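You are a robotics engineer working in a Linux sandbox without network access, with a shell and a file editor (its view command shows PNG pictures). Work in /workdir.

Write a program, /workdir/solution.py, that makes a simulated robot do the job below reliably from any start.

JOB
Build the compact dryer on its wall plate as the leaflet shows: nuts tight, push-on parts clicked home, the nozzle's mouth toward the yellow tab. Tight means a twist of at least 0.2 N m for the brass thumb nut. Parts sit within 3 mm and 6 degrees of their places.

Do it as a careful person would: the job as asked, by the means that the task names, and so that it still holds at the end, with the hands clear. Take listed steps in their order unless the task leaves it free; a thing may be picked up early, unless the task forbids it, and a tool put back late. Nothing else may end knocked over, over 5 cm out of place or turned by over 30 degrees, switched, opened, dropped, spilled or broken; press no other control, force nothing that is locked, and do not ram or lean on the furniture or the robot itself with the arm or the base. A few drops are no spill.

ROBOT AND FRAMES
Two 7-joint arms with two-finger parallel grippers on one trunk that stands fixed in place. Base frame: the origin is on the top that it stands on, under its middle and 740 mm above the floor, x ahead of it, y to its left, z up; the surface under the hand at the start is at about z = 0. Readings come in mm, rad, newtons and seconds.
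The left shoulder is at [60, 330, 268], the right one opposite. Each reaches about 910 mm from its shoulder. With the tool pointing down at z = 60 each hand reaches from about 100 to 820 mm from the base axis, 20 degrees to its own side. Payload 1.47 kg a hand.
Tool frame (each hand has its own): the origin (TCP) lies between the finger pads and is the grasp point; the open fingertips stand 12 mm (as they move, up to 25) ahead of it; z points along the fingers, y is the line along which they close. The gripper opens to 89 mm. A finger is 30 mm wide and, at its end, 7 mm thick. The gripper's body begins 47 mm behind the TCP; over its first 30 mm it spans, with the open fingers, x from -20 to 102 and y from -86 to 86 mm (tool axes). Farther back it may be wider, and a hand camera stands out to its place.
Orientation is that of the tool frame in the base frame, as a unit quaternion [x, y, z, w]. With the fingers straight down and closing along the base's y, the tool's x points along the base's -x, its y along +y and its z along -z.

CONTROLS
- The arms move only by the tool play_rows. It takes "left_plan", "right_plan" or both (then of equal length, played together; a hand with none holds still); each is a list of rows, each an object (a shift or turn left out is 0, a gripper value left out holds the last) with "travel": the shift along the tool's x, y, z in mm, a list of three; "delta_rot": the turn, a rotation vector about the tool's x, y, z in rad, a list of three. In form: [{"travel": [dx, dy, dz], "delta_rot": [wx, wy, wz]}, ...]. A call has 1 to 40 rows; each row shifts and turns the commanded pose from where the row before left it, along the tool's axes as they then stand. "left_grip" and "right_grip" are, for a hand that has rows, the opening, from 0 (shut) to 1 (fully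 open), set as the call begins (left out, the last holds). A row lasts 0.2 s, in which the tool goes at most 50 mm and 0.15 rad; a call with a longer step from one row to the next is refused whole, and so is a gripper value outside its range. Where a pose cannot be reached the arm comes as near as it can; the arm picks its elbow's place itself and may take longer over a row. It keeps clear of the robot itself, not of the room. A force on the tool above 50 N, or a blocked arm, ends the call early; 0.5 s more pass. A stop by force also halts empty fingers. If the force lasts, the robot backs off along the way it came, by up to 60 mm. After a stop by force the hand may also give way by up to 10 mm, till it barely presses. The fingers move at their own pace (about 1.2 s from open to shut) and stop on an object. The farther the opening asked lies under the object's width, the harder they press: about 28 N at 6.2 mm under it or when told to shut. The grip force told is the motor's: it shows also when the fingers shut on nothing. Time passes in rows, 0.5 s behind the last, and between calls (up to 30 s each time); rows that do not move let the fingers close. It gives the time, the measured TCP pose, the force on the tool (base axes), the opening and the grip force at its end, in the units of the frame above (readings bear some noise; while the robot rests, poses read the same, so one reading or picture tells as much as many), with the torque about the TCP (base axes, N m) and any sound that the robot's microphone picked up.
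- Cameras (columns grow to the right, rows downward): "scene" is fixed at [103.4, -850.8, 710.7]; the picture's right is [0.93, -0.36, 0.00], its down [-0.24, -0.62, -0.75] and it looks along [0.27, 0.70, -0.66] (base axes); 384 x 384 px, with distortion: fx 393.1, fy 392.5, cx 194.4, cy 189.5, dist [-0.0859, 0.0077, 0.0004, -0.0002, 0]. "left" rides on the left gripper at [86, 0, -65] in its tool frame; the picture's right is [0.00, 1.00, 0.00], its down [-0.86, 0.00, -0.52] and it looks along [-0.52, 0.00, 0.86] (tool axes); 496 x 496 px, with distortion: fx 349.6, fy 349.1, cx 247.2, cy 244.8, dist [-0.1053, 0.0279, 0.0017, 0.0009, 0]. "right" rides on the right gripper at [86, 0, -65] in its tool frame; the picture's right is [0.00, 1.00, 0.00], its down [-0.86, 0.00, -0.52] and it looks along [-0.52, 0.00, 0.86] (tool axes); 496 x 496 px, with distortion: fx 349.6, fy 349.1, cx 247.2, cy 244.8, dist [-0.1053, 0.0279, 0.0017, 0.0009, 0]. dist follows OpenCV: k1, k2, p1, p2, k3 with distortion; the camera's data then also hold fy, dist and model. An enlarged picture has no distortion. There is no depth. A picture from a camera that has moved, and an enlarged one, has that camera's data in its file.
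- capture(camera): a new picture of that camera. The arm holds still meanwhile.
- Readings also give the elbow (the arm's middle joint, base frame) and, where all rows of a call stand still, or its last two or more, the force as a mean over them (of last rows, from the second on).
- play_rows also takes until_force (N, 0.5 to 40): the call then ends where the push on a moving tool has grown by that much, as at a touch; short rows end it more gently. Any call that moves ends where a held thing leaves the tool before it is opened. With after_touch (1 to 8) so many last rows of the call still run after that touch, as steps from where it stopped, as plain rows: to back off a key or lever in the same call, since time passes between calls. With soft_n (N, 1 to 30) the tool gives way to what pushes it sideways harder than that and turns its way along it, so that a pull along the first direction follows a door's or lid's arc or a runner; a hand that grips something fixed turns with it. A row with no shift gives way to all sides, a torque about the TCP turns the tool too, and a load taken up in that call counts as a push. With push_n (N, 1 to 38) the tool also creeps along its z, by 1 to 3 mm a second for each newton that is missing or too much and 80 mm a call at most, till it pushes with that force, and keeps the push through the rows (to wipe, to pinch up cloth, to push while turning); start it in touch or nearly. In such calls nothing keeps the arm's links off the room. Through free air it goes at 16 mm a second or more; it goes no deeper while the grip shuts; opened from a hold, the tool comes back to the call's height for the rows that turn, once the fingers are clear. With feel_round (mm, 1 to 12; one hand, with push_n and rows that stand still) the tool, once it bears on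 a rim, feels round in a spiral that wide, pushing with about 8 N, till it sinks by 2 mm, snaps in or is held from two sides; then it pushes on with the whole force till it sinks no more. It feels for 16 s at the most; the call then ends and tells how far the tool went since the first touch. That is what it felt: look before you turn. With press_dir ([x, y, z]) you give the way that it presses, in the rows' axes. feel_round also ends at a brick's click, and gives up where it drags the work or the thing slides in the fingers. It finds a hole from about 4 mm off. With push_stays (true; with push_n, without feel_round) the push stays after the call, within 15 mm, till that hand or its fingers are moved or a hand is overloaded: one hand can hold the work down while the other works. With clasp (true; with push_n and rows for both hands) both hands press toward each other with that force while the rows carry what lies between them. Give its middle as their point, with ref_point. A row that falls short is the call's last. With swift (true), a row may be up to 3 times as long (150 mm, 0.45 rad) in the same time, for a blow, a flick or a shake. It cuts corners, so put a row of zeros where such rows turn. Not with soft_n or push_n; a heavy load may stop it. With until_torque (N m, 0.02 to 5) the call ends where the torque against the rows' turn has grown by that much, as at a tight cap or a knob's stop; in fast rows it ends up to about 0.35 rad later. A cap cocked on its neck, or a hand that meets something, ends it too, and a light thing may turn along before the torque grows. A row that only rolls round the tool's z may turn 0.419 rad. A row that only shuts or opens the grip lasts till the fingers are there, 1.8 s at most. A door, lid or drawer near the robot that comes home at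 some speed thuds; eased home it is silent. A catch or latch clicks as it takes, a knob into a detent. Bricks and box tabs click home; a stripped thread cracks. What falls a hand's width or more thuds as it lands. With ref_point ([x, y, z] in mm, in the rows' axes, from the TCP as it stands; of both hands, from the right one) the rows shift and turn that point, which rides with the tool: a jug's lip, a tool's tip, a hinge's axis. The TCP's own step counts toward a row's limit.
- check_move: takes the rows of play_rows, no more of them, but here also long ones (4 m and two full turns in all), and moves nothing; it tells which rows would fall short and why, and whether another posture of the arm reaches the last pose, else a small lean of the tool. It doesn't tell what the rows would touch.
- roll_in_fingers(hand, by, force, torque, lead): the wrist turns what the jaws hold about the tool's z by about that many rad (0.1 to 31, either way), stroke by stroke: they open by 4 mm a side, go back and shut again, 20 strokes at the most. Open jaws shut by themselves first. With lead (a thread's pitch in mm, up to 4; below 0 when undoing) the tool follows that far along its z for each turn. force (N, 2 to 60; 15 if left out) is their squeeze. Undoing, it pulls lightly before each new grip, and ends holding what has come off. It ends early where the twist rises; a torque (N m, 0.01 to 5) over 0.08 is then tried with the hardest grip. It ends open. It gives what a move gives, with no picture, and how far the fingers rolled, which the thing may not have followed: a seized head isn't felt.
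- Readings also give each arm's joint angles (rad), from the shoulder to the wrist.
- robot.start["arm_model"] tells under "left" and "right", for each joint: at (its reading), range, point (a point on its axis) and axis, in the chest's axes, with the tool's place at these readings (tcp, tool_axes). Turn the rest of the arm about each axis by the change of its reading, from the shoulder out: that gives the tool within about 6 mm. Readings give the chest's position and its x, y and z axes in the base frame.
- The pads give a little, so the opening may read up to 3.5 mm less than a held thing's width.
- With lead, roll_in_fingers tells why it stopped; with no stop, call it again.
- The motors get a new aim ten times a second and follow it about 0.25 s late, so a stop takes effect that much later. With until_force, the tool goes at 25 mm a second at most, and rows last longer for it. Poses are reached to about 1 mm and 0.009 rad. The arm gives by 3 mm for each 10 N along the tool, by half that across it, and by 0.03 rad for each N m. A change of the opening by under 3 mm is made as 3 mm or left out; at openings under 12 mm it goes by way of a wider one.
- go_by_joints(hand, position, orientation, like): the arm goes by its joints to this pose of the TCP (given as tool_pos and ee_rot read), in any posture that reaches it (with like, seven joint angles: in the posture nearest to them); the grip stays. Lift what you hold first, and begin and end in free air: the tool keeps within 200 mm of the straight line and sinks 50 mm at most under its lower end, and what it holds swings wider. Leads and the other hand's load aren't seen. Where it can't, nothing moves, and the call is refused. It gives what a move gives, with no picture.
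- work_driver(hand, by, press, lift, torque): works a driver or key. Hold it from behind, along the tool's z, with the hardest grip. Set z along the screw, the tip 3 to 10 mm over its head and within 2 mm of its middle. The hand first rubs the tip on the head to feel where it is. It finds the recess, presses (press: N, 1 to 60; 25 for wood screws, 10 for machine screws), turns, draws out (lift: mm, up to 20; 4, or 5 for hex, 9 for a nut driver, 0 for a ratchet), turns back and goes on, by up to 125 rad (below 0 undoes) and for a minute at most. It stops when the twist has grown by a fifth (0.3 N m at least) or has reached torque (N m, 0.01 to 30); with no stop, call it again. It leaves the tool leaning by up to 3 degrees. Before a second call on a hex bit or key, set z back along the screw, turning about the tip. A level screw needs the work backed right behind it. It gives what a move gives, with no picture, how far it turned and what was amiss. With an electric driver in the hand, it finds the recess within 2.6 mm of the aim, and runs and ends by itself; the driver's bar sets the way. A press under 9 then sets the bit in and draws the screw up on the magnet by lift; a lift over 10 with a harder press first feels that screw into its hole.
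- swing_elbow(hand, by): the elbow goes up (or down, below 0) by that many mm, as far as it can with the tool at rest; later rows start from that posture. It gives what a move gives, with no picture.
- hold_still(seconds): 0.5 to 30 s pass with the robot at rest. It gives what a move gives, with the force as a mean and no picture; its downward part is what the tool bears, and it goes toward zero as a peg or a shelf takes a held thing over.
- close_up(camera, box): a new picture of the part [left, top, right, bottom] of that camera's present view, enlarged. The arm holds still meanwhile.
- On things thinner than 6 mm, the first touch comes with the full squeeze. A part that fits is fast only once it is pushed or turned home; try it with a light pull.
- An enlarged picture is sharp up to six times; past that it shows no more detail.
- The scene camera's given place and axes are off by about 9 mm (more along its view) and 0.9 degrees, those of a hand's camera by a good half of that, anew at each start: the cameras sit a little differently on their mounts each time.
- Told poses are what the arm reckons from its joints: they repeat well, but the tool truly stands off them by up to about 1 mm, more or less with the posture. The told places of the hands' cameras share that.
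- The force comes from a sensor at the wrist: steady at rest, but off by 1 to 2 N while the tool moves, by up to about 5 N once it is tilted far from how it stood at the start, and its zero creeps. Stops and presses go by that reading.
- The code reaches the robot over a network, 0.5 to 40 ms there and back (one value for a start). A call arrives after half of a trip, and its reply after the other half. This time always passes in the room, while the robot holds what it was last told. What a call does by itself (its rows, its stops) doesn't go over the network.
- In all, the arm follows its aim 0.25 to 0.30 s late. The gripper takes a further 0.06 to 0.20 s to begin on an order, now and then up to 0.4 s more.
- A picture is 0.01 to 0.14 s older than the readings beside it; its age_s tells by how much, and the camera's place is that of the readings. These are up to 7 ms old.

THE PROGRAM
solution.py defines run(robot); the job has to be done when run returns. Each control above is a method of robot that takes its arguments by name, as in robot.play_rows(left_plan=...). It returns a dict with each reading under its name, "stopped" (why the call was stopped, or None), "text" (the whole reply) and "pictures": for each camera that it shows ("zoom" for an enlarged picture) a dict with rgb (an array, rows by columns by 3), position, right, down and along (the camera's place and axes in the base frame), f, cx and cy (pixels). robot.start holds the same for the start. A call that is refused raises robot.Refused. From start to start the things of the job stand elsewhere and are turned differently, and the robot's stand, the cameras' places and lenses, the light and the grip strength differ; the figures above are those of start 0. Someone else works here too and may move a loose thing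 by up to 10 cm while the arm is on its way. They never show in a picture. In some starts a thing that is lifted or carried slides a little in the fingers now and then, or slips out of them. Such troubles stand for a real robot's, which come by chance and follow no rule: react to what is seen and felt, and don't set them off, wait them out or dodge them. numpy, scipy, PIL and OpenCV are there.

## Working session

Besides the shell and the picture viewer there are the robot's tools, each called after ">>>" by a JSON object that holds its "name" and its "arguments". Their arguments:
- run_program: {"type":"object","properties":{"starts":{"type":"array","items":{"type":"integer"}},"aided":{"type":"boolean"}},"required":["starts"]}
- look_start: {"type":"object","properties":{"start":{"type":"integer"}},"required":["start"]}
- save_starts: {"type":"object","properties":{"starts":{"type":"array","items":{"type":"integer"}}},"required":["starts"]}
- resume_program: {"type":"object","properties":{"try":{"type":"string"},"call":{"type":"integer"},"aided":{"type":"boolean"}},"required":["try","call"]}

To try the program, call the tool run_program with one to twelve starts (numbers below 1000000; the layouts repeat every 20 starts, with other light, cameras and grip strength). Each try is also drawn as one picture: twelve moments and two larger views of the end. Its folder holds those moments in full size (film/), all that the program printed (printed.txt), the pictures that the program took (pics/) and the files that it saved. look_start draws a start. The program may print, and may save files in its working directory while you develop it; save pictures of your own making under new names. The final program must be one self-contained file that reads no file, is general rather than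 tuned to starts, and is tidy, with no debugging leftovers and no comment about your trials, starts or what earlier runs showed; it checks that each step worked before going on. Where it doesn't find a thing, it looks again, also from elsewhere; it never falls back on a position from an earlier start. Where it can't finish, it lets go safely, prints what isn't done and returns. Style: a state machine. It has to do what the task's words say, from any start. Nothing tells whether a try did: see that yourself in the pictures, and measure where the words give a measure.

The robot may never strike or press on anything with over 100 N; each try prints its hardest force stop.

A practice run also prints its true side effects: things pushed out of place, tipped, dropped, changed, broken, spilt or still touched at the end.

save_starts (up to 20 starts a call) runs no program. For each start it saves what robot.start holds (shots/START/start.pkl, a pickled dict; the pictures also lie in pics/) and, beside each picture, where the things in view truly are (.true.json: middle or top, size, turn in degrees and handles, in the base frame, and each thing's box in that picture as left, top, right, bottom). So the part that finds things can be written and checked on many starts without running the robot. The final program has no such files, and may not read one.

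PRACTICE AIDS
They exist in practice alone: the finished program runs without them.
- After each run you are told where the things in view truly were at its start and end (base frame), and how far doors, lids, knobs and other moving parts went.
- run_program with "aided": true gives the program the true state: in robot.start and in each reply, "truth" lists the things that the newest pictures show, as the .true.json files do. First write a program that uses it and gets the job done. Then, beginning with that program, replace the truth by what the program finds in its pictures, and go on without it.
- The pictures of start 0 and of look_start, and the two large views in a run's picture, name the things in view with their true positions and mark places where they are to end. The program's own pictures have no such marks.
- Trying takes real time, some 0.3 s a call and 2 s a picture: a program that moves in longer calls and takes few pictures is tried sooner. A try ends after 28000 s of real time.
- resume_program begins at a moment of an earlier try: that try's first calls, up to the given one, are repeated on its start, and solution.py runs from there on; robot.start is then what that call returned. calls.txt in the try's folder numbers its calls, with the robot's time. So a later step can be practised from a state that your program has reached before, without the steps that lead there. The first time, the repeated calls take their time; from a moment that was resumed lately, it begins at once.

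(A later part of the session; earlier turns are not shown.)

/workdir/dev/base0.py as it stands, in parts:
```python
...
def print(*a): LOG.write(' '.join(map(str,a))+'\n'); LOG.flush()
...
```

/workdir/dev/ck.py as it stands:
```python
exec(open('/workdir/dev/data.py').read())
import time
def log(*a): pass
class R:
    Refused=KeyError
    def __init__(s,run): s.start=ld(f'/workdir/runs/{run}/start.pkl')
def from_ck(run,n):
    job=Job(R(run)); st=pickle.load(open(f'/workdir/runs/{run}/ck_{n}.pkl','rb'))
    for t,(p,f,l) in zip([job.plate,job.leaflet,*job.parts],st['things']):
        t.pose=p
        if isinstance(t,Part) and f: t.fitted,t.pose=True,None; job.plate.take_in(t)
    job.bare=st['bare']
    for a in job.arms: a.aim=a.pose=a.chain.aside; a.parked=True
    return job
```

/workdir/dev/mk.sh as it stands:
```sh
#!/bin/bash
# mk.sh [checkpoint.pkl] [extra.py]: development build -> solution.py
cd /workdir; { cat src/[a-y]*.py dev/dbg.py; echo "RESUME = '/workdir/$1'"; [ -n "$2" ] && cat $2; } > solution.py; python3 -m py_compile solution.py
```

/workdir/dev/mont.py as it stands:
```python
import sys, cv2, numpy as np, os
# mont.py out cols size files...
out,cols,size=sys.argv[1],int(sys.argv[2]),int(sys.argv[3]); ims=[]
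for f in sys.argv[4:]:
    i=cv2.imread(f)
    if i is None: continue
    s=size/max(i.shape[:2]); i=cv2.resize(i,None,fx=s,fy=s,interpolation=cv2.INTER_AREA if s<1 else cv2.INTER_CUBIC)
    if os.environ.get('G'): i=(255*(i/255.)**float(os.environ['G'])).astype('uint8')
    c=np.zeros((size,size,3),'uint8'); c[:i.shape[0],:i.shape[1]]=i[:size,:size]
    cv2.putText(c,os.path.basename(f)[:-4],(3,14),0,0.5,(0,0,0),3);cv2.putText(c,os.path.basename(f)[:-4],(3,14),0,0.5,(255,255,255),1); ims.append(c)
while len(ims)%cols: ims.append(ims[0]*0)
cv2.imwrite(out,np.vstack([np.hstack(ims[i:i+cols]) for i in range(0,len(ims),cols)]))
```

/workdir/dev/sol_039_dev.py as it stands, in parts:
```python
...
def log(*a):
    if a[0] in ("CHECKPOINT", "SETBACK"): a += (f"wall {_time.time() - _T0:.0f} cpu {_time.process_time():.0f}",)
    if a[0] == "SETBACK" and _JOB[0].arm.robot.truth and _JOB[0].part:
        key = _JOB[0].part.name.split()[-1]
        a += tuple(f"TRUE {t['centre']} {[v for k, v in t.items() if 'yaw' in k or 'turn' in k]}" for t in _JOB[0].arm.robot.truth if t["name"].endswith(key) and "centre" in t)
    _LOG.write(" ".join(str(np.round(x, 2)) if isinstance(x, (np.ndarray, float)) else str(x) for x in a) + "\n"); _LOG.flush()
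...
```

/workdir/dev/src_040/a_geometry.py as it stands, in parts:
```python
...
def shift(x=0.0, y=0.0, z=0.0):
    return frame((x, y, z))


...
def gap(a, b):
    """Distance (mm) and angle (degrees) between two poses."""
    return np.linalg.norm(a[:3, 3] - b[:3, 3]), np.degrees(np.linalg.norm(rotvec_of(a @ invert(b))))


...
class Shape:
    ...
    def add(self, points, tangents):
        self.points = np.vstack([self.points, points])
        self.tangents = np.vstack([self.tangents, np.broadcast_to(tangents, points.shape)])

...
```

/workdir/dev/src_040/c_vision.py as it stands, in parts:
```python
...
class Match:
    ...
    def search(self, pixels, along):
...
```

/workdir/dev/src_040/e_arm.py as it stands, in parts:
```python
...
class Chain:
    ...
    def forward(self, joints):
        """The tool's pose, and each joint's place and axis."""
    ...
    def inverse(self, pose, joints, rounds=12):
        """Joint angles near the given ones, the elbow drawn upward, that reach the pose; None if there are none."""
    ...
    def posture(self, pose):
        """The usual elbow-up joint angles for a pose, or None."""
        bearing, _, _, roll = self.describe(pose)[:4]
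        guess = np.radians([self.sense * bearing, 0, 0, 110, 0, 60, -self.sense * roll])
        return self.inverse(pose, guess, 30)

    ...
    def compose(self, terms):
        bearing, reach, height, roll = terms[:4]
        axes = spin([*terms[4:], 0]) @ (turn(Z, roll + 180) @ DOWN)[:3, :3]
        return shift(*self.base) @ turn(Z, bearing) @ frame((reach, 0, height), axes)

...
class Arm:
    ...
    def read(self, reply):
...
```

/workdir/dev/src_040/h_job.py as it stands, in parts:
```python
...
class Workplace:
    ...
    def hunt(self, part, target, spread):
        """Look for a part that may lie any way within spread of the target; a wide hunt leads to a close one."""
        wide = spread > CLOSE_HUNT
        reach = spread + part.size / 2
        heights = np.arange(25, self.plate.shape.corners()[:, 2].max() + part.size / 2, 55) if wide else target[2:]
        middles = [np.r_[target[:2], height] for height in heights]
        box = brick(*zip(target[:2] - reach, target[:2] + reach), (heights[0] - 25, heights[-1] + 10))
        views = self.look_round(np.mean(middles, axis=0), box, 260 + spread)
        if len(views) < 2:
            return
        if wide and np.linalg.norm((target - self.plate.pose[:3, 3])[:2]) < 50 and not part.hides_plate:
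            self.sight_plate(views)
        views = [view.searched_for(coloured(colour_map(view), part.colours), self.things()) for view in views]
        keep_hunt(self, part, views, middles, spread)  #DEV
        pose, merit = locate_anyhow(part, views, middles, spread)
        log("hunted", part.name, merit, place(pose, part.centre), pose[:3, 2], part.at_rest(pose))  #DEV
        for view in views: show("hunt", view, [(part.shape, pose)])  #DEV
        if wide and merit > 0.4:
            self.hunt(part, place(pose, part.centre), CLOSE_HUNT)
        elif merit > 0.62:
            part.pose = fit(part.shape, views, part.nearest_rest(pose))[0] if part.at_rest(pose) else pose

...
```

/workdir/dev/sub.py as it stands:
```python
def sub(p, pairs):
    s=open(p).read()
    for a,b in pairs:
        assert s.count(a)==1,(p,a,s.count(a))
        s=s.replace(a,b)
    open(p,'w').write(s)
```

```bash
cd /workdir; cat > /tmp/e3.py <<'EOF'
exec(open('/workdir/dev/sub.py').read())
sub('src/h_job.py', [
('''        if wide and merit > 0.4:
''', '''        twins = [self.plate.pose @ other.seat for other in self.parts if other.fitted and other.name == part.name]
        if any(gap(pose, twin)[0] < 8 for twin in twins):
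            return
        if wide and merit > 0.4:
'''),
])
EOF
python3 /tmp/e3.py; head -32 src/a_geometry.py; cat src/d_search.py | grep -v '^$'
```

```text
"""Builds the compact dryer on its wall plate, in the leaflet's order.

The hand cameras find the plate and the parts by their colours and by fitting models of their edges. A part that
lies on its side is first stood up on the table. Each part is then measured in the fingers, lowered into its seat by
touch, clicked home or screwed tight, and checked. The states are the methods of Job, at the end of this file.
"""

import collections
import copy
import functools
import itertools
import time

import cv2
import numpy as np
from scipy import ndimage
from scipy.spatial import ConvexHull
from scipy.spatial.transform import Rotation

# ---------------------------------------------------------------------------
# Poses: 4 x 4 matrices, lengths in mm, angles in degrees unless named rad
# ---------------------------------------------------------------------------

X, Y, Z = np.eye(3)


def frame(position=(0, 0, 0), axes=None):
    pose = np.eye(4)
    pose[:3, 3] = position
    if axes is not None:
        pose[:3, :3] = axes
    return pose
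# ---------------------------------------------------------------------------
# Finding things: by their colours first, then by their edges
# ---------------------------------------------------------------------------
# Each colour as log(red / green) and log(blue / green), counted from the table's wood.
HUES = {"wood": (0.03, 0.0), "pale": (-0.19, 0.38), "brown": (0.3, -0.06), "orange": (0.72, -0.18), "red": (1.0, 0.28),
        "yellow": (0.0, -0.72), "green": (-1.0, -0.28), "teal": (-1.0, 0.4), "blue": (-0.7, 0.95)}
COLOURS = [*HUES, "dark"]
def best_first(entries):
    """The entries, each a tuple that starts with a score, in falling order of that."""
    return sorted(entries, key=lambda entry: -entry[0])
def wood_colour(view):
    """The mean colour of the table's wood as this camera sees it."""
    rgb = cv2.blur(view.rgb, (5, 5)).reshape(-1, 3).astype(float)
    return np.median(rgb[(rgb[:, 0] > 1.05 * rgb[:, 1]) & (rgb[:, 1] > 1.15 * rgb[:, 2]) & (rgb[:, 1] > 40)], axis=0)
@functools.lru_cache(maxsize=4)
def colour_map(view):
    """For each pixel, the index of its colour in COLOURS."""
    light = np.log((cv2.GaussianBlur(view.rgb.astype(np.float32), (0, 0), 0.8) + 2) / np.float32(view.wood + 2))
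    hue = light[..., ::2] - light[..., 1:2]
    labels = np.argmin([np.square(hue - np.float32(mark)).sum(2) for mark in HUES.values()], axis=0)
    brightest = light.max(2)
    labels[(brightest < -1.4) | (labels == COLOURS.index("pale")) & (brightest < -0.5)] = COLOURS.index("dark")
    return labels
def coloured(labels, colours):
    return np.isin(labels, [COLOURS.index(colour) for colour in colours])
def silhouette(view, things, margin=0):
    """The pixels that the things cover, and so many more round them."""
    mask = np.zeros(view.size[::-1], np.uint8)
    for shape, pose in things:
        for solid in shape.solids:
            local = place(invert(view.pose) @ pose, solid.corners)
            if local[:, 2].max() > 5:
                local[:, 2] = local[:, 2].clip(5)
                outline = cv2.convexHull(view.pixels(local).clip(-9000, 9000).round().astype(np.int32))
                cv2.fillConvexPoly(mask, outline, 1)
    return cv2.distanceTransform(1 - mask, cv2.DIST_L2, 3) <= margin
class Spot:
    """A patch of a picture that isn't bare table: its middle, the widest disc (mm) that fits in, and its colours."""
    def __init__(self, view, labels, unknown, core, depth):
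        rows, columns = np.nonzero(core)
        self.pixel = np.array([columns.mean(), rows.mean()])
        self.girth = 2 * depth * place(invert(view.pose), view.on_level(self.pixel, 20))[2] / view.focal
        away = cv2.distanceTransform(np.uint8(~core), cv2.DIST_L2, 3) / depth
        self.patch, around = away < 0.8, (away > 1.3) & (away < 1.8)
        self.stands_alone = unknown[around].sum() < 0.3 * around.sum()
        self.shares = np.bincount(labels[self.patch], minlength=len(COLOURS)) / self.patch.sum()
    def share(self, colours):
        return sum(self.shares[COLOURS.index(colour)] for colour in colours)
def spots(view, labels, known):
    """The patches that neither the table nor the known things account for, widest first."""
    mask = cv2.morphologyEx(np.uint8(labels > 0), cv2.MORPH_CLOSE, np.ones((3, 3)))
    holes = ndimage.label(mask == 0)[0]
    mask[np.bincount(holes.ravel())[holes] < 400] = 1
    mask[silhouette(view, [*known, *view.blockers], 5) | (view.rgb.max(2) == 0)] = 0
    found, unknown = [], mask.copy()
    while len(found) < 60:
        depth = cv2.distanceTransform(np.pad(mask, 1), cv2.DIST_L2, 5)[1:-1, 1:-1]
        if depth.max() < 4:
            break
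        cores = ndimage.label(depth > 0.8 * depth.max())[0]
        found.append(Spot(view, labels, unknown, cores == cores.flat[depth.argmax()], depth.max()))
        mask[cv2.dilate(np.uint8(found[-1].patch), np.ones((5, 5))) > 0] = 0
    return found
def colour_agreement(view, tint, shape, pose):
    """The share of a thing's outline that the mask tint fills, less half that share of its surroundings."""
    sighted = ~silhouette(view, view.blockers[:1], 3)
    thing, per_mm = (shape, pose), view.focal / np.linalg.norm(view.eye - pose[:3, 3])
    inside = silhouette(view, [thing]) & sighted
    around = silhouette(view, [thing], 7 * per_mm) & ~silhouette(view, [thing, *view.blockers], 2 * per_mm)
    return tint[inside].sum() / max(inside.sum(), 60) - 0.5 * tint[around].sum() / max(around.sum(), 1)
def edge_layer(along):
    """Which of eight directions lies across each of these directions of the picture."""
    return (np.arctan2(-along[:, 0], along[:, 1]) * 8 / np.pi).round().astype(int) % 8
@functools.lru_cache(maxsize=6)
def score_maps(view, step):
    """The picture shrunk by step: for each of eight directions, what an edge point across it scores.
    If the view has a tint (a mask of the colours looked for), the edges of known things count for nothing, and two
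    more maps tell what a point within the outline and a point just outside it score.
    """
    size = np.ceil(view.size / step).astype(int)
    grid = np.dstack(np.meshgrid(np.arange(size[0]), np.arange(size[1]))) * step
    down, right = np.gradient(sample(view.tone(step), grid), axis=(0, 1))
    slopes = np.array([np.linalg.norm(right * np.cos(angle) + down * np.sin(angle), axis=2)
                       for angle in np.arange(8) * np.pi / 8])
    maps = np.tanh((2 * (slopes - 0.7 * np.roll(slopes, 4, axis=0)) - Match.FAINT).clip(0) / Match.CLEAR) - 0.3
    if view.tint is None:
        return maps
    known = np.zeros(maps.shape, bool)
    for shape, pose in view.blockers[1:]:
        match = Match(view, shape, pose, 1.0)
        columns, rows = (match.targets / step).round().astype(int).clip(0, size - 1).T
        known[edge_layer(match.normals[:, ::-1] * (-1, 1)), rows, columns] = True
    maps[ndimage.maximum_filter(known, 3, mode="wrap") & (maps > 0)] = 0
    tint = sample(cv2.blur(np.float32(view.tint), (int(step + 0.5),) * 2), grid)
    return np.concatenate([maps, [1.5 * (tint - 1), -0.7 * tint]])
def outline_samples(pixels, margin):
    """Pixels well inside the outline of the given ones, and as many just outside it."""
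    rays = circle(1, 0)[:, :2]
    middle = (pixels.min(0) + pixels.max(0)) / 2
    rim = pixels[((pixels - middle) @ rays.T).argmax(0)]
    rim = (rim + np.roll(rim, 2, axis=0)) / 2
    return (np.vstack([middle + share * (rim - middle) for share in (0.4, 0.85)]),
            np.vstack([rim + widths * margin * np.roll(rays, 1, axis=0) for widths in (1, 2)]))
def scan(shape, view, poses, grain, spread):
    """Slide each pose over the table, in steps of grain up to spread; returns (score, best pose) for each."""
    step = max(1.0, round(8 * grain * view.focal / np.linalg.norm(view.eye - poses[0][:3, 3])) / 8)
    reach = int(spread / grain) + 1
    maps = np.pad(score_maps(view, step), ((0, 0), (reach + 1, reach + 1), (reach + 1, reach + 1)))
    windows = np.lib.stride_tricks.sliding_window_view(maps, (2 * reach + 1,) * 2, axis=(1, 2))
    results = []
    for pose in poses:
        eye = place(invert(pose), view.eye)
        points, tangents = shape.edges(eye)
        some = slice(None, None, len(points) // 260 + 1)
        shown = ~shape.hides(points[some], eye)
        world = place(pose, points[some][shown])
        pixels = view.project(world)
        layer = edge_layer(view.project(world + 0.1 * tangents[some][shown] @ pose[:3, :3].T) - pixels)
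        if view.tint is not None:
            inner, outer = outline_samples(pixels, 3 * step)
            pixels, layer = np.vstack([pixels, inner, outer]), np.r_[layer, [8] * len(inner), [9] * len(outer)]
        inside = view.contains(pixels)
        columns, rows = (pixels[inside] / step).round().astype(int).T + 1
        score = windows[layer[inside], rows, columns].sum(0)
        best = np.array(np.unravel_index(score.argmax(), score.shape))[::-1]
        middle = world.mean(0)
        moved = view.on_level(view.project(middle) + (best - reach) * step, middle[2]) - middle
        results.append((score.max(), shift(*moved) @ pose))
    return results
def track(shape, views, pose, spread=5.0, doubt=ON_TABLE):
    """Find again a thing that has shifted by up to spread from this pose. Returns its pose and its agreement."""
    pose = scan(shape, views[0], [pose], 0.8, spread)[0][1]
    return fit(shape, views, pose, doubt, (2.5, 1.6, 1.2, 0.8))
def settle(shape, views, found, doubt):
    """Improve on a fit (a pose and its agreement) that may have caught on the wrong ones of close edges."""
    for step in circle(1.3, 0, count=6):
        other = fit(shape, views, shift(*step) @ found[0], doubt, (1.1, 0.9, 0.8))
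        found = max(found, other, key=lambda entry: entry[1])
    return found
def locate(shape, views, rests, middle, spread=None, tries=5):
    """The resting pose near the middle (a point on the table) that the pictures bear out best, and how well.
    rests lists the ways in which the thing can rest, each with the turn after which it looks the same again.
    """
    grain = max(0.7, np.ptp(shape.corners(), axis=0).max() / 56)
    poses = [shift(*middle) @ turn(Z, yaw) @ rest for rest, period in rests for yaw in range(0, period, 5)]
    chosen = []
    for _, pose in best_first(scan(shape, views[0], poses, grain, spread or 18 * grain)):
        if len(chosen) < tries and all(gap(pose, other)[1] > 14 for other in chosen):
            chosen.append(pose)
    fits = [track(shape, views, fit(shape, views, pose, reaches=grain * np.array([2.5, 1.8, 1.2]))[0], 2 * grain)
            for pose in chosen]
    return max(fits, key=lambda entry: evidence(shape, views, entry[0]))
def all_turns(period):
    """A fair spread of the ways in which a thing can be turned, if it looks the same after period about its axis."""
    spins = period // 16 or 1
    count = min(2500 // spins, 800)
    return [turn(Z, 137.5 * index) @ turn(Y, np.degrees(np.arccos(1 - (2 * index + 1) / count))) @ turn(Z, yaw)
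            for index in range(count) for yaw in np.arange(spins) * period / spins]
def sunk(points, things):
    """Which of the points lie within the table or one of the things."""
    inside = points[:, 2] < -1.5
    for shape, pose in things:
        local = place(invert(pose), points)
        for solid in shape.solids:
            inside |= solid.encloses(local, 1.5)
    return inside
def locate_anyhow(part, views, middles, spread):
    """The likeliest pose of a part, turned any way and within spread of one of the middles, and its merit.
    The first picture gives the line of sight and the turn, the others how far along that line it is.
    """
    shape, centre, things = part.shape, part.centre, views[0].blockers[1:]
    eye, grain, guesses = views[0].eye, max(1.2, part.size / 40), []
    for middle in middles:
        poses = [shift(*middle) @ axes @ shift(*-centre) for axes in all_turns(part.period)]
        for score, pose in best_first(scan(shape, views[0], poses, grain, spread))[:150]:
            there = place(pose, centre)
            guesses.append((score, shift(*there) @ tipping(middle - eye, there - eye) @ shift(*-there) @ pose))
    chosen, ranked = [], []
    most, most_at_one_place = (50, 25) if spread > 50 else (140, 140)
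    for score, pose in best_first(guesses):
        near = [other for _, other in chosen if np.linalg.norm(place(pose - other, centre)) < 12]
        if len(chosen) < most and len(near) < most_at_one_place and all(gap(pose, other)[1] > 10 for other in near):
            chosen.append((score, pose))
    for score, pose in chosen:
        poses = [shift(*depth * unit(place(pose, centre) - eye)) @ pose for depth in np.arange(-36, 37, 2 * grain)]
        scores = sum(np.array([entry[0] for entry in scan(shape, view, poses, grain, grain / 2)]) for view in views[1:])
        samples = part.skin[::len(part.skin) // 25 + 1]
        buried = sunk(np.vstack([place(at, samples) for at in poses]), things).reshape(len(poses), -1).mean(1)
        scores -= 200 * buried
        ranked.append((score + scores.max(), poses[scores.argmax()]))
    def refined(guess, reaches):
        pose, agreed = fit(shape, views, guess, ANYHOW, grain * np.array(reaches))
        tinted = np.mean([colour_agreement(view, view.tint, shape, pose) for view in views])
        return agreed + 0.3 * tinted - 2 * sunk(place(pose, part.skin), things).mean(), pose
    rated = best_first(refined(guess, (3, 2.2, 1.6, 1.1, 0.8, 0.6)) for _, guess in best_first(ranked)[:most // 3])
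    rated += [refined(shift(z=rise) @ pose, (1.6, 1.1, 0.8, 0.6)) for _, pose in rated[:3] for rise in (-5, -2.5, 2.5)]
    return best_first(rated)[0][::-1]
def evidence(shape, views, pose):
    """The edge points borne out, less a price for each that should show."""
    return sum((Match(view, shape, pose, 0.8).support() - 0.4).sum() for view in views)
def calibrate(shape, views, pose):
    """Find how a hand's camera sits on its mount from views of one fixed thing that lies near this pose.
    Returns the thing's pose and the camera's offset from its told place; the views are corrected.
    """
    doubt = np.r_[ON_TABLE, 4, 4, 7, 0.012, 0.012, 0.012, np.tile([0.3] * 3 + [0.001] * 3, len(views))]
    values = np.zeros(len(doubt))
    def arrange(v):
        mount = nudge(np.eye(4), v[6:12])
        for view, wobble in zip(views, v[12:].reshape(-1, 6)):
            view.pose = nudge(view.told @ mount, wobble)
        return nudge(pose, v[:6]), mount
    def misses(v):
        placed = arrange(v)[0]
        return np.concatenate([match.misses(placed) for match in matches])
    matches = []
    for view in views:
        guesses = [shift(*depth * view.pose[:3, 2]) @ pose @ turn(Z, yaw)
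                   for depth in range(-24, 25, 4) for yaw in (-1, 0, 1)]
        ranked = best_first(scan(shape, view, guesses, 1.0, 28))
        fits = [fit(shape, [view], guess, ANYHOW, (2.5, 2, 1.5, 1.2, 0.8)) for _, guess in ranked[:3]]
        matches.append(Match(view, shape, max(fits, key=lambda entry: entry[1])[0], 1.0))
    for span in (100, 20, 6):
        for match in matches:
            match.span = span
        values = solve(misses, matches, values, doubt, rounds=2)
    for reach in (1.5, 1.0, 0.8):
        matches = [Match(view, shape, arrange(values)[0], reach) for view in views]
        values = solve(misses, matches, values, doubt, rounds=2)
    return arrange(values)
```

```bash
cd /workdir; sed -i 's/^SEED, DROP = .*/SEED, DROP = 2, range(0, 14)/' dev/drop2.py; dev/mk.sh none dev/drop2.py
```

```text
(no output)
```

>>> {"name": "run_program", "arguments": {"starts": [151,152,157,158], "aided": true}}

```text
start 151: the program ran to its end; ended at 4107 s after 1801 calls; force stops 0; side effects: none; picture: runs/041_start151/film.png
truly, at the start (base frame, mm): fan motor middle [427.0, -505.0, 27.0], turned 51.0 degrees; black fan housing middle [480.0, -228.0, 30.0], turned -87.0 degrees; blue timer middle [346.0, -171.0, 14.0], turned -24.0 degrees; green terminal block middle [273.0, -172.0, 8.0], turned 26.0 degrees; orange fan middle [426.0, -404.0, 11.0], turned 81.0 degrees; brass thumb nut middle [305.0, -294.0, 10.0], turned 87.0 degrees; brass thumb nut middle [203.0, -153.0, 10.0], turned -71.0 degrees; yellow air filter middle [225.0, -289.0, 9.0], turned -143.0 degrees; brown heater middle [500.0, 25.0, 20.0], turned -63.0 degrees; white dryer cover middle [516.0, 317.0, 56.0], turned 157.0 degrees; air nozzle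 middle [136.0, 229.0, 21.0], turned 168.0 degrees; teal button cap middle [412.0, 134.0, 10.0], turned 108.0 degrees; dryer leaflet middle [644.0, -51.0, 133.0], turned -91.0 degrees; dryer wall plate middle [357.0, -10.0, 41.0], turned -90.0 degrees
truly, at the end (base frame, mm): white capacitor middle [353.0, -76.0, 30.0], turned 110.0 degrees; fan motor middle [402.0, 12.0, 31.0], turned -176.0 degrees; black fan housing middle [390.0, 12.0, 54.0], turned -90.0 degrees; blue timer middle [413.0, -78.0, 26.0], turned 90.0 degrees; green terminal block middle [305.0, -70.0, 18.0], turned 90.0 degrees; red fuse carrier middle [316.0, 52.0, 20.0], turned 89.0 degrees; orange fan middle [402.0, 12.0, 53.0], turned 117.0 degrees; brass thumb nut middle [401.0, -42.0, 80.0], turned 52.0 degrees; brass thumb nut middle [402.0, 66.0, 80.0], turned 13.0 degrees; yellow air filter middle [382.0, -46.0, 31.0], turned -96.0 degrees; brown heater middle [317.0, -10.0, 43.0], turned -65.0 degrees; white dryer cover middle [516.0, 317.0, 56.0], turned 157.0 degrees; air nozzle middle [136.0, 229.0, 21.0], turned 168.0 degrees; teal button cap middle [412.0, 134.0, 10.0], turned 108.0 degrees; white valve head middle [415.0, 540.0, 26.0], turned -90.0 degrees
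Not fitted: air filter, cover, button cap, nozzle (no hand reaches the air filter).

start 152: the program ran to its end; ended at 3522 s after 1729 calls; force stops 0; side effects: none; picture: runs/041_start152/film.png
truly, at the start (base frame, mm): white capacitor middle [308.0, -292.0, 26.0], turned 126.0 degrees; fan motor middle [407.0, -177.0, 27.0], turned 112.0 degrees; black fan housing middle [444.0, -294.0, 30.0], turned -94.0 degrees; blue timer middle [374.0, -452.0, 14.0], turned -153.0 degrees; green terminal block middle [550.0, -321.0, 8.0], turned 20.0 degrees; red fuse carrier middle [498.0, 198.0, 7.0], turned 98.0 degrees; orange fan middle [267.0, -203.0, 11.0], turned -40.0 degrees; brass thumb nut middle [218.0, -398.0, 10.0], turned -154.0 degrees; brass thumb nut middle [618.0, -290.0, 10.0], turned -7.0 degrees; yellow air filter middle [294.0, -468.0, 9.0], turned -4.0 degrees; brown heater middle [307.0, 175.0, 20.0], turned 114.0 degrees; white dryer cover middle [514.0, 339.0, 56.0], turned -13.0 degrees; air nozzle middle [161.0, 200.0, 21.0], turned -167.0 degrees; teal button cap middle [492.0, 133.0, 10.0], turned 10.0 degrees; dryer leaflet middle [634.0, -20.0, 133.0], turned -92.0 degrees; dryer wall plate middle [357.0, -10.0, 41.0], turned -90.0 degrees
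truly, at the end (base frame, mm): white dryer cover middle [365.0, -10.0, 60.0], turned -90.0 degrees; air nozzle middle [312.0, -10.0, 123.0], turned -89.0 degrees; teal button cap middle [317.0, 48.0, 111.0], turned -117.0 degrees; blue valve knob middle [330.0, 627.0, 8.0], turned -90.0 degrees; white valve head middle [415.0, 540.0, 26.0], turned -90.0 degrees; blue valve knob middle [330.0, 559.0, 8.0], turned -90.0 degrees
The dryer is built.

start 157: the program ran to its end; ended at 2762 s after 1264 calls; force stops 0; side effects: none; picture: runs/041_start157/film.png
truly, at the start (base frame, mm): white capacitor middle [452.0, 52.0, 26.0], turned 157.0 degrees; black fan housing middle [397.0, -189.0, 30.0], turned -99.0 degrees; blue timer middle [368.0, -60.0, 14.0], turned -141.0 degrees; green terminal block middle [87.0, -66.0, 8.0], turned -142.0 degrees; red fuse carrier middle [166.0, 411.0, 7.0], turned 16.0 degrees; yellow air filter middle [479.0, -346.0, 9.0], turned -22.0 degrees; brown heater middle [411.0, 320.0, 20.0], turned -128.0 degrees; white dryer cover middle [404.0, 508.0, 56.0], turned 177.0 degrees; air nozzle middle [301.0, 300.0, 21.0], turned 79.0 degrees; dryer leaflet middle [589.0, 40.0, 133.0], turned -90.0 degrees; dryer wall plate middle [307.0, 90.0, 41.0], turned -90.0 degrees
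truly, at the end (base frame, mm): white capacitor middle [303.0, 23.0, 30.0], turned -145.0 degrees; black fan housing middle [340.0, 112.0, 54.0], turned -90.0 degrees; blue timer middle [362.0, 21.0, 25.0], turned -90.0 degrees; green terminal block middle [254.0, 30.0, 18.0], turned -90.0 degrees; red fuse carrier middle [265.0, 152.0, 20.0], turned -90.0 degrees; orange fan middle [351.0, 112.0, 53.0], turned -53.0 degrees; brass thumb nut middle [317.0, 165.0, 19.0], turned -158.0 degrees; brass thumb nut middle [350.0, 57.0, 80.0], turned 91.0 degrees; yellow air filter middle [479.0, -346.0, 9.0], turned -22.0 degrees; brown heater middle [411.0, 320.0, 20.0], turned -128.0 degrees; white dryer cover middle [404.0, 508.0, 56.0], turned 177.0 degrees; air nozzle middle [322.0, -163.0, 21.0], turned 142.0 degrees; teal button cap middle [164.0, 162.0, 10.0], turned -5.0 degrees; white valve head middle [365.0, 640.0, 26.0], turned -90.0 degrees; white valve head middle [365.0, 690.0, 26.0], turned -90.0 degrees; white valve head middle [365.0, 740.0, 26.0], turned -90.0 degrees
Not fitted: thumb nut, heater, air filter, cover, button cap, nozzle (no hand reaches the thumb nut).

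start 158: the program ran to its end; ended at 3518 s after 1777 calls; force stops 0; side effects: hd scroll was dropped, not set down; hd motor was dropped, not set down; hd cover was dropped, not set down; picture: runs/041_start158/film.png
truly, at the start (base frame, mm): white capacitor middle [88.0, 6.0, 26.0], turned 53.0 degrees; fan motor middle [239.0, -189.0, 27.0], turned 1.0 degrees; black fan housing middle [375.0, -268.0, 30.0], turned -53.0 degrees; blue timer middle [437.0, -112.0, 21.0], turned -98.0 degrees; green terminal block middle [453.0, 27.0, 8.0], turned 47.0 degrees; red fuse carrier middle [167.0, 111.0, 7.0], turned -113.0 degrees; orange fan middle [218.0, -326.0, 11.0], turned -137.0 degrees; brass thumb nut middle [66.0, -215.0, 10.0], turned -18.0 degrees; brass thumb nut middle [274.0, -127.0, 10.0], turned -162.0 degrees; yellow air filter middle [551.0, -346.0, 9.0], turned 172.0 degrees; brown heater middle [534.0, 242.0, 20.0], turned 168.0 degrees; white dryer cover middle [351.0, 425.0, 56.0], turned -5.0 degrees; air nozzle middle [163.0, 472.0, 21.0], turned -19.0 degrees; teal button cap middle [350.0, 240.0, 10.0], turned -4.0 degrees; dryer leaflet middle [591.0, -25.0, 133.0], turned -91.0 degrees; dryer wall plate middle [307.0, 40.0, 41.0], turned -90.0 degrees
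truly, at the end (base frame, mm): white dryer cover middle [314.0, 41.0, 60.0], turned -90.0 degrees; air nozzle middle [261.0, 41.0, 122.0], turned -89.0 degrees; teal button cap middle [267.0, 99.0, 111.0], turned -81.0 degrees; white valve head middle [365.0, 640.0, 26.0], turned -90.0 degrees; white valve head middle [365.0, 690.0, 26.0], turned -90.0 degrees; white valve head middle [365.0, 590.0, 26.0], turned -90.0 degrees; white valve head middle [365.0, 740.0, 26.0], turned -90.0 degrees; blue valve knob middle [280.0, 677.0, 8.0], turned -90.0 degrees; blue valve knob middle [280.0, 609.0, 8.0], turned -90.0 degrees; blue valve knob middle [280.0, 745.0, 8.0], turned -90.0 degrees; blue valve knob middle [450.0, 710.0, 8.0], turned -90.0 degrees; green flow limiter middle [205.0, 640.0, 9.0], turned -90.0 degrees; orange flow limiter middle [205.0, 690.0, 9.0], turned -90.0 degrees; orange flow limiter middle [205.0, 590.0, 9.0], turned -90.0 degrees; green flow limiter middle [205.0, 740.0, 9.0], turned -90.0 degrees
The dryer is built.
```

```bash
cd /workdir; dev/mk.sh none; for s in 151 152 157 158; do echo "== $s drops $(grep -c DROPPING runs/041_start$s/log.txt)"; grep "SETBACK" runs/041_start$s/log.txt | grep -v "on purpose" | sed 's/ wall .*//; s/stopped in row.*hand)://; s/; the commanded.*//' | cut -c9-90 | uniq -c; done; for s in 151 157; do awk '/DROPPING/{n=NR} {a[NR]=$0} END{for(i=n;i<=NR;i++) print a[i]}' runs/041_start$s/log.txt | grep -A3 "^hunted" | head -12 | cut -c1-100 | tr '\n' ' '; echo; ls runs/041_start$s/ck* | sort -t_ -k3 -n | tail -1; done
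```

```text
== 151 drops 11
      1 the terminal block has moved
      1 the fan is not where it was
      2 the fan housing was not found
      1 the thumb nut is not where it was
     12 no hand reaches the air filter
== 152 drops 14
      3 the right arm did not get there:  the held thing left the tool
      1 the left arm did not get there:  the held thing left the tool
      2 the fan housing is not where it was
      1 the right arm did not get there:  the held thing left the tool
      1 the thumb nut is not where it was
      1 the left arm did not get there:  the held thing left the tool
      1 there is no way to carry the nozzle
== 157 drops 10
      1 the left arm did not get there:  the arm was blocked (forearm on something outside
      1 the left arm fell short
      1 the right arm did not get there:  the held thing left the tool
     10 no hand reaches the thumb nut
== 158 drops 14
      1 the left arm did not get there:  the held thing left the tool
      2 the right arm did not get there:  the held thing left the tool
      1 the left arm did not get there:  the arm was blocked (forearm on something outside
      1 the thumb nut is not where it was
      1 the left arm did not get there:  the held thing left the tool
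      1 the nozzle is not where it was
      1 the nozzle was not found
hunted air filter 0.95 [380.95 -46.75  29.04] [ 0.99 -0.1   0.02] True   ov275   ov276   ov277 -- hunted air filter 0.92 [381.62 -46.63  30.79] [ 0.99 -0.11  0.03] False   ov279   ov280   ov281 -- hunted air filter 0.95 [380.99 -46.56  29.18] [-0.99  0.1  -0.02] True   ov286 
runs/041_start151/ck_1352.pkl
hunted nozzle 0.86 [474.99 130.19  25.3 ] [ 0.68  0.1  -0.73] False   ov183   ov184   ov185 -- hunted thumb nut 0.94 [315.78 164.69  19.28] [-0.01  0.56 -0.83] False   ov190   ov191   ov192 -- hunted thumb nut 1.03 [316.12 164.36  19.93] [ 0.03  0.57 -0.82] False   ov194 
runs/041_start157/ck_809.pkl
```

```bash
cd /workdir; python3 dev/mont.py pics/a.png 3 380 runs/041_start151/ov/279*.jpg runs/041_start151/ov/28[01]*.jpg runs/041_start157/ov/19[456]*.jpg; for s in 157 158; do grep -B7 -A3 "SETBACK.*forearm" runs/041_start$s/log.txt | grep -v "miss\|check" | cut -c1-260; done
```

```text
  #216 t429.9 play l plan=2 grip=0.02 [268.7, -196.0, 32.3] F [-0.2, 0.5, 0.5] w 14.0 e488 
STATE carry fuse carrier
  #218 t432.8 play l plan=11 [244.6, -185.3, 93.6] F [-0.1, 0.4, -0.1] w 14.0 e529 
  #219 t435.3 play l plan=10 [267.2, -184.1, 91.2] F [-0.5, 0.6, -0.2] w 14.0 e501 J[ 0.2  0.5  0.8  2.3 -0.8 -0.1 -0.8] 
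  #220 t438.2 play l plan=10 [286.4, -183.1, 52.5] F [-0.4, 0.7, -0.1] w 14.0 e360 J[-0.2  1.2  1.   2.3 -0.7 -0.1 -0.8] the left forearm leant on something, up to 25 N | stops so far: 1 | stopped in row 10 (left hand): the arm was blocked (forearm on somethin
SETBACK the left arm did not get there: stopped in row 10 (left hand): the arm was blocked (forearm on something outside); the commanded pose is now the measured one wall 449 cpu 191 TRUE [280.0, -201.0, 39.0] [-19.0]
STATE recover fuse carrier
  #221 t439.1 play l plan=2 grip=0.02 [286.2, -182.9, 52.5] F [-0.8, 0.7, -0.4] w 14.0 e360 J[-0.2  1.2  1.   2.3 -0.7 -0.1 -0.8] stops so far: 1
STATE put_back fuse carrier
shows thumb nut 0.94 0.77 0.81 [ 420.6  -216.65   12.83] 0.0
grasp off 0.77 [ 0.41  1.01 -0.19]
  #975 t1792.0 play l plan=2 grip=0.14 [414.7, -212.2, 34.8] F [-0.7, 0.0, 1.4] w 24.8 e452 
STATE carry thumb nut
  #977 t1795.7 play l plan=15 [398.6, -196.7, 126.6] F [-1.3, -0.6, 1.0] w 24.8 e486 J[ 0.1  0.6  0.8  2.  -1.3  0.1  0.9] 
  #978 t1799.2 play l plan=14 [426.1, -198.1, 73.0] F [-1.2, -1.1, 1.9] w 24.8 e249 J[-0.3  1.6  1.2  1.9 -1.3  0.1 -0.5] the left forearm leant on something, up to 37 N | hardest press of base, trunk or arm so far: 33 N | stops so far: 1 | stopped in row 14 (
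SETBACK the left arm did not get there: stopped in row 14 (left hand): the arm was blocked (forearm on something outside); the commanded pose is now the measured one wall 1633 cpu 581 TRUE [425.0, -217.0, 57.0] [-23.0] TRUE [259.0, -141.0, 13.0] [-21.0]
STATE recover thumb nut
  #979 t1800.1 play l plan=2 grip=0.14 [426.1, -198.1, 73.0] F [-1.2, -1.1, 1.9] w 24.8 e249 J[-0.3  1.6  1.2  1.9 -1.3  0.1 -0.5] the left forearm leant on something, up to 13 N | hardest press of base, trunk or arm so far: 33 N | stops so far: 1
STATE put_back thumb nut
```

View /workdir/pics/a.png

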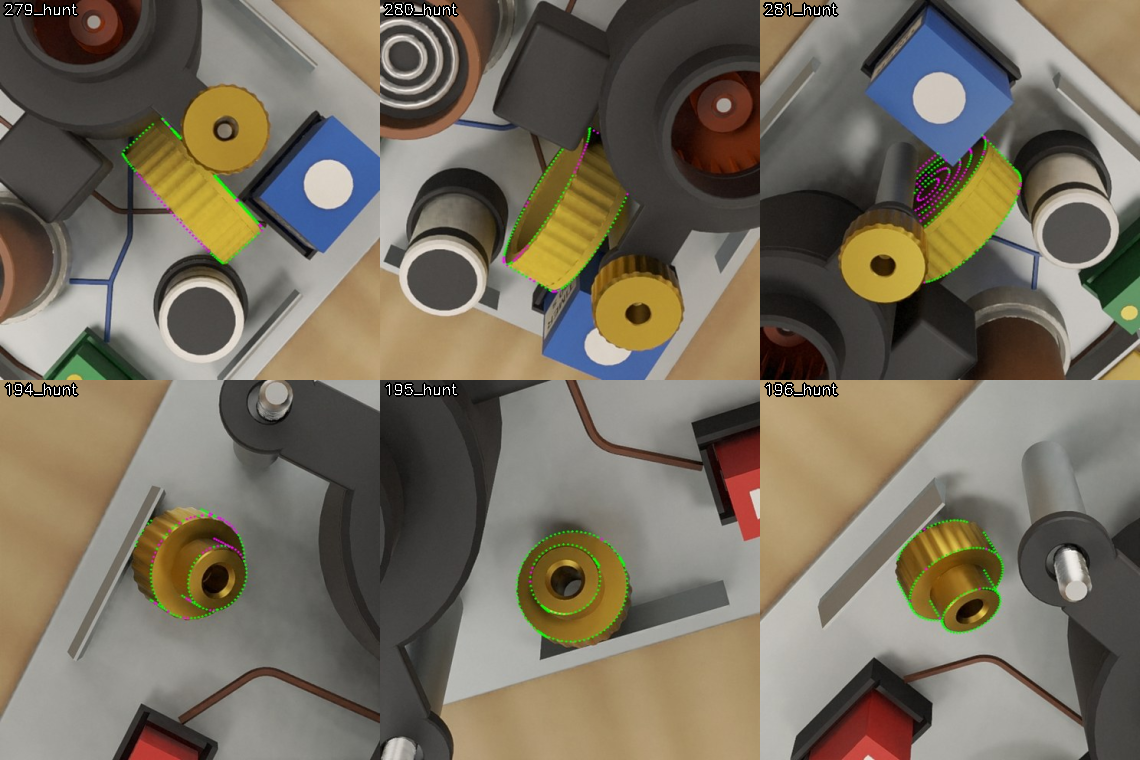

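```bash
cd /workdir; grep -c "leant" runs/0{27,38,39,40,41}_*/log.txt | grep -v ":0"; for s in 157 158; do n=$(grep -n "SETBACK.*forearm" runs/041_start$s/log.txt | cut -d: -f1); head -$n runs/041_start$s/log.txt | grep "^transfer" | tail -1 | cut -c1-220; done; cat > /tmp/elb.py <<'EOF'
import re,glob,sys
rows=[]
for f in sorted(sum([glob.glob(f'/workdir/runs/{r}_*/log.txt') for r in sys.argv[1:]],[])):
    tr='';st=''
    for l in open(f):
        if l.startswith('transfer'): tr=re.sub(r'\s+',' ',l.strip())
        if l.startswith('STATE'): st=l.split()[1]
        m=re.search(r'play ([lr]) .*?\[([-\d., ]+)\] F .* e(\d+) J\[(.*?)\]',l)
        if m:
            J=[float(x) for x in m.group(4).split()]
            if abs(J[2])>0.9 and int(m.group(3))<400: rows.append((int(m.group(3)),f.split('/')[3],st,m.group(1),m.group(2),J,tr[tr.find('put'):][:60] if st in('carry','set_down') else ''))
rows.sort(); seen=set()
for r in rows:
    k=(r[1],r[2],r[6])
    if k not in seen and len(seen)<22: seen.add(k); print(*r)
EOF
python3 /tmp/elb.py 039 040 041
```

```text
runs/027_start94/log.txt:3
runs/041_start157/log.txt:1
runs/041_start158/log.txt:3
transfer fuse carrier left False 14.0 40.0 pick [ -68.52  565.39   32.04 -128.94    0.48   -0.38] put [-66.17 559.98  29.6  -43.08  -0.66  -0.7 ] [ 280. -200.    0.]
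transfer thumb nut left False 24.8 50.8 pick [-56.88 649.41  34.56  27.71   0.28  -0.54] put [-55.56 641.69  27.15 -40.13  -0.73  -0.87] [ 422.04 -207.87    6.58]
249 041_start158 carry l 426.1, -198.1, 73.0 [-0.3, 1.6, 1.2, 1.9, -1.3, 0.1, -0.5] put [-55.56 641.69 27.15 -40.13 -0.73 -0.87] [ 422.04 -207.8
249 041_start158 recover l 426.1, -198.1, 73.0 [-0.3, 1.6, 1.2, 1.9, -1.3, 0.1, -0.5] 
300 041_start152 carry l 298.5, -256.3, 64.7 [-0.1, 1.4, 1.1, 2.1, -0.4, -0.1, -1.2] put [-67.71 631.29 43.64 -40.32 -0.73 -0.87] [ 297.61 -260.1
327 041_start157 carry l 323.3, -220.6, 55.6 [0.1, 1.3, 1.2, 1.5, -0.6, 1.1, 1.7] put [-64.23 611.08 32.53 89.18 -0.61 0.01] [ 312.03 -226.46 
343 039_start138 choose r 456.9, 174.5, 84.0 [0.1, 1.2, 1.1, 1.2, -0.4, 1.2, -1.6] 
356 039_start135 carry l 378.4, -65.5, 49.0 [-0.4, 1.2, 1.1, 1.9, -0.1, 1.0, -1.8] put [-50.99 507.75 29.56 -91.09 -0.96 0.02] [360. -80. 0.]
356 040_start146 carry r 457.4, 21.9, 50.7 [-0.4, 1.2, 1.0, 1.7, 0.2, 1.1, -2.0] put [ 41.52 530.64 27.15 90.08 1.13 0. ] [451.05 28.69 16.84
357 040_start140 carry l 360.8, -168.1, 51.1 [0.1, 1.2, 1.0, 1.5, 0.1, 1.1, -1.9] put [-58.77 581.72 29.56 -91.23 -0.96 0.02] [ 340. -180. 0.]
360 041_start157 carry l 286.4, -183.1, 52.5 [-0.2, 1.2, 1.0, 2.3, -0.7, -0.1, -0.8] put [-66.17 559.98 29.6 -43.08 -0.66 -0.7 ] [ 280. -200. 0.]
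360 041_start157 carry l 296.2, -71.8, 48.9 [-0.3, 1.2, 1.2, 2.0, -0.2, 1.0, -1.8] put [-59.46 466.56 29.6 -94.44 -0.96 0.07] [280. -80. 0.]
360 041_start157 recover l 286.2, -182.9, 52.5 [-0.2, 1.2, 1.0, 2.3, -0.7, -0.1, -0.8] 
364 040_start140 carry r 324.2, 284.6, 52.0 [0.2, 1.1, 1.0, 1.9, 0.2, 0.0, -1.5] put [ 66.61 668.56 29.1 41.51 0.64 -0.72] [320. 300. 0.]
367 040_start146 carry r 347.2, 9.7, 51.3 [-0.6, 1.2, 1.2, 2.1, -0.2, 1.0, -1.8] put [ 49.65 445.17 29.1 93.57 0.96 0.06] [334.33 19.56 0. ]
370 039_start130 carry l 279.6, -111.5, 50.4 [-0.2, 1.1, 1.1, 1.9, -0.1, 1.0, -1.9] put [-63.3 494.06 29.28 -95.29 -0.96 0.09] [ 260. -120. 0.]
370 041_start158 survey l 304.4, 473.7, 420.8 [-2.2, 1.4, 2.8, 2.4, -0.9, 1.8, 0.9] 
372 039_start130 carry l 274.9, -112.5, 50.5 [-0.1, 1.1, 1.0, 1.9, 0.2, 1.1, -2.1] put [-64.13 492.49 28.29 -91.11 -1.13 0.02] [ 261.74 -119.2 
374 039_start139 survey r 139.2, -246.2, 421.1 [-1.9, 1.4, 2.7, 2.3, 0.1, 1.9, -1.0] 
383 039_start137 carry l 422.7, -58.7, 50.6 [2.2, 1.1, -1.2, 2.4, -0.1, -0.1, 1.5] put [-46.96 531.62 29.1 42.54 0.65 -0.71] [440. -60. 0.]
385 040_start148 carry l 324.7, -71.5, 51.7 [-0.3, 1.1, 1.1, 1.9, -0.0, 1.0, -1.9] put [-56.65 480.66 29.28 -95.3 -0.96 0.09] [303.45 -82.58 0.
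389 041_start158 carry r 188.2, 123.4, 90.7 [0.0, 1.1, 1.3, 1.9, -0.4, 1.2, -0.9] put [ 73.36 454.29 29.56 93.85 0.96 0.06] [165.74 110.79 0. 
396 039_start135 carry r 190.4, 77.0, 70.2 [-0.3, 1.1, 1.2, 2.2, -0.1, 0.9, -1.9] put [ 72.19 427.5 46.89 91.92 0.96 0.03] [180. 80. 0.]
398 040_start145 carry l 214.9, -188.3, 90.4 [0.1, 1.0, 1.1, 1.8, -0.1, 1.0, -0.9] put [-72.93 540.87 27.15 -90.95 -1.13 0.02] [ 209.98 -189.74
```

```bash
cd /workdir; cat > /tmp/j6.py <<'EOF'
exec(open('/workdir/dev/ck.py').read())
import re
job=from_ck('041_start157',809); A={a.side:a for a in job.arms}
print(np.round(A['left'].chain.limits.T,2))
rows=[]
for f in sorted(sum([glob.glob(f'/workdir/runs/{r}_*/log.txt') for r in ('039','040','041')],[])):
    cur=None
    for l in open(f):
        if l.startswith('transfer'):
            side='left' if ' left ' in l else 'right'; v=[np.array(x.split(),float) for x in re.findall(r'\[(.*?)\]',l)]
            ch=A[side].chain; js=[ch.posture(ch.compose(t)) for t in v[:2]]
            if any(j is None for j in js): cur=None; continue
            arc=A[side].arc(*[shift(z=50)@ch.compose(t) for t in v[:2]]); j=js[0]; m=9
            for p in arc:
                j=ch.inverse(p,j) if j is not None else None
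                if j is not None: m=min(m,abs(j[5]))
            cur=[min(m,abs(js[0][5]),abs(js[1][5])),np.round(js[1][4:6],2),0,f.split('/')[3],v[1][3:],ch.forward(js[1])[1][3,2],False]; rows.append(cur)
        elif l.startswith('STATE survey') or l.startswith('STATE choose'): cur=None
        elif cur:
            m=re.search(r'play [lr] .* e(\d+)',l)
            if m: cur[2]=max(cur[2],cur[5]-int(m.group(1)))
            if 'leant' in l: cur[6]=True
m=np.array([r[0] for r in rows]); s=np.array([r[2] for r in rows])
for lo,hi in ((0,.2),(.2,.3),(.3,.4),(.4,.5),(.5,.7),(.7,1),(1,3)):
    k=(m>=lo)&(m<hi); print(lo,hi,k.sum(),np.round(np.percentile(s[k],[50,90,100])) if k.any() else '')
for r in sorted(rows,key=lambda r:-r[2])[:10]: print(round(r[0],2),r[1],round(r[2]),r[3],r[4],r[6])
EOF
python3 /tmp/j6.py
```

```text
[[-3.05 -2.02 -3.05 -0.05 -3.05 -1.66 -3.05]
 [ 3.05  2.06  3.05  3.16  3.05  3.11  3.05]]
0 0.2 53 [ 26.  90. 199.]
0.2 0.3 17 [ 42.  84. 103.]
0.3 0.4 66 [  5.  37. 162.]
0.4 0.5 164 [ 10.  47. 163.]
0.5 0.7 241 [ 18.  60. 169.]
0.7 1 105 [ 19.  79. 168.]
1 3 33 [ 24.  87. 113.]
0.02 [1.94 0.87] 199 041_start158 [-40.13  -0.73  -0.87] True
0.66 [0.   0.66] 169 040_start146 [-25.96   0.    -0.  ] False
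0.76 [-0.27  0.76] 168 039_start134 [39.69 -0.22  0.27] False
0.42 [1.93 0.87] 163 041_start152 [-40.32  -0.73  -0.87] False
0.4 [-1.81  0.75] 162 041_start152 [-42.19  -0.66  -0.72] False
0.0 [1.81 0.76] 133 041_start157 [-43.08  -0.66  -0.7 ] True
0.82 [-0.    0.82] 132 040_start145 [34.21 -0.    0.  ] False
0.52 [-0.    0.52] 131 040_start149 [66.62 -0.   -0.  ] False
0.4 [0.   0.84] 124 040_start147 [118.21  -0.    -0.  ] False
0.79 [-0.    0.79] 122 039_start139 [33.03  0.   -0.  ] False
```

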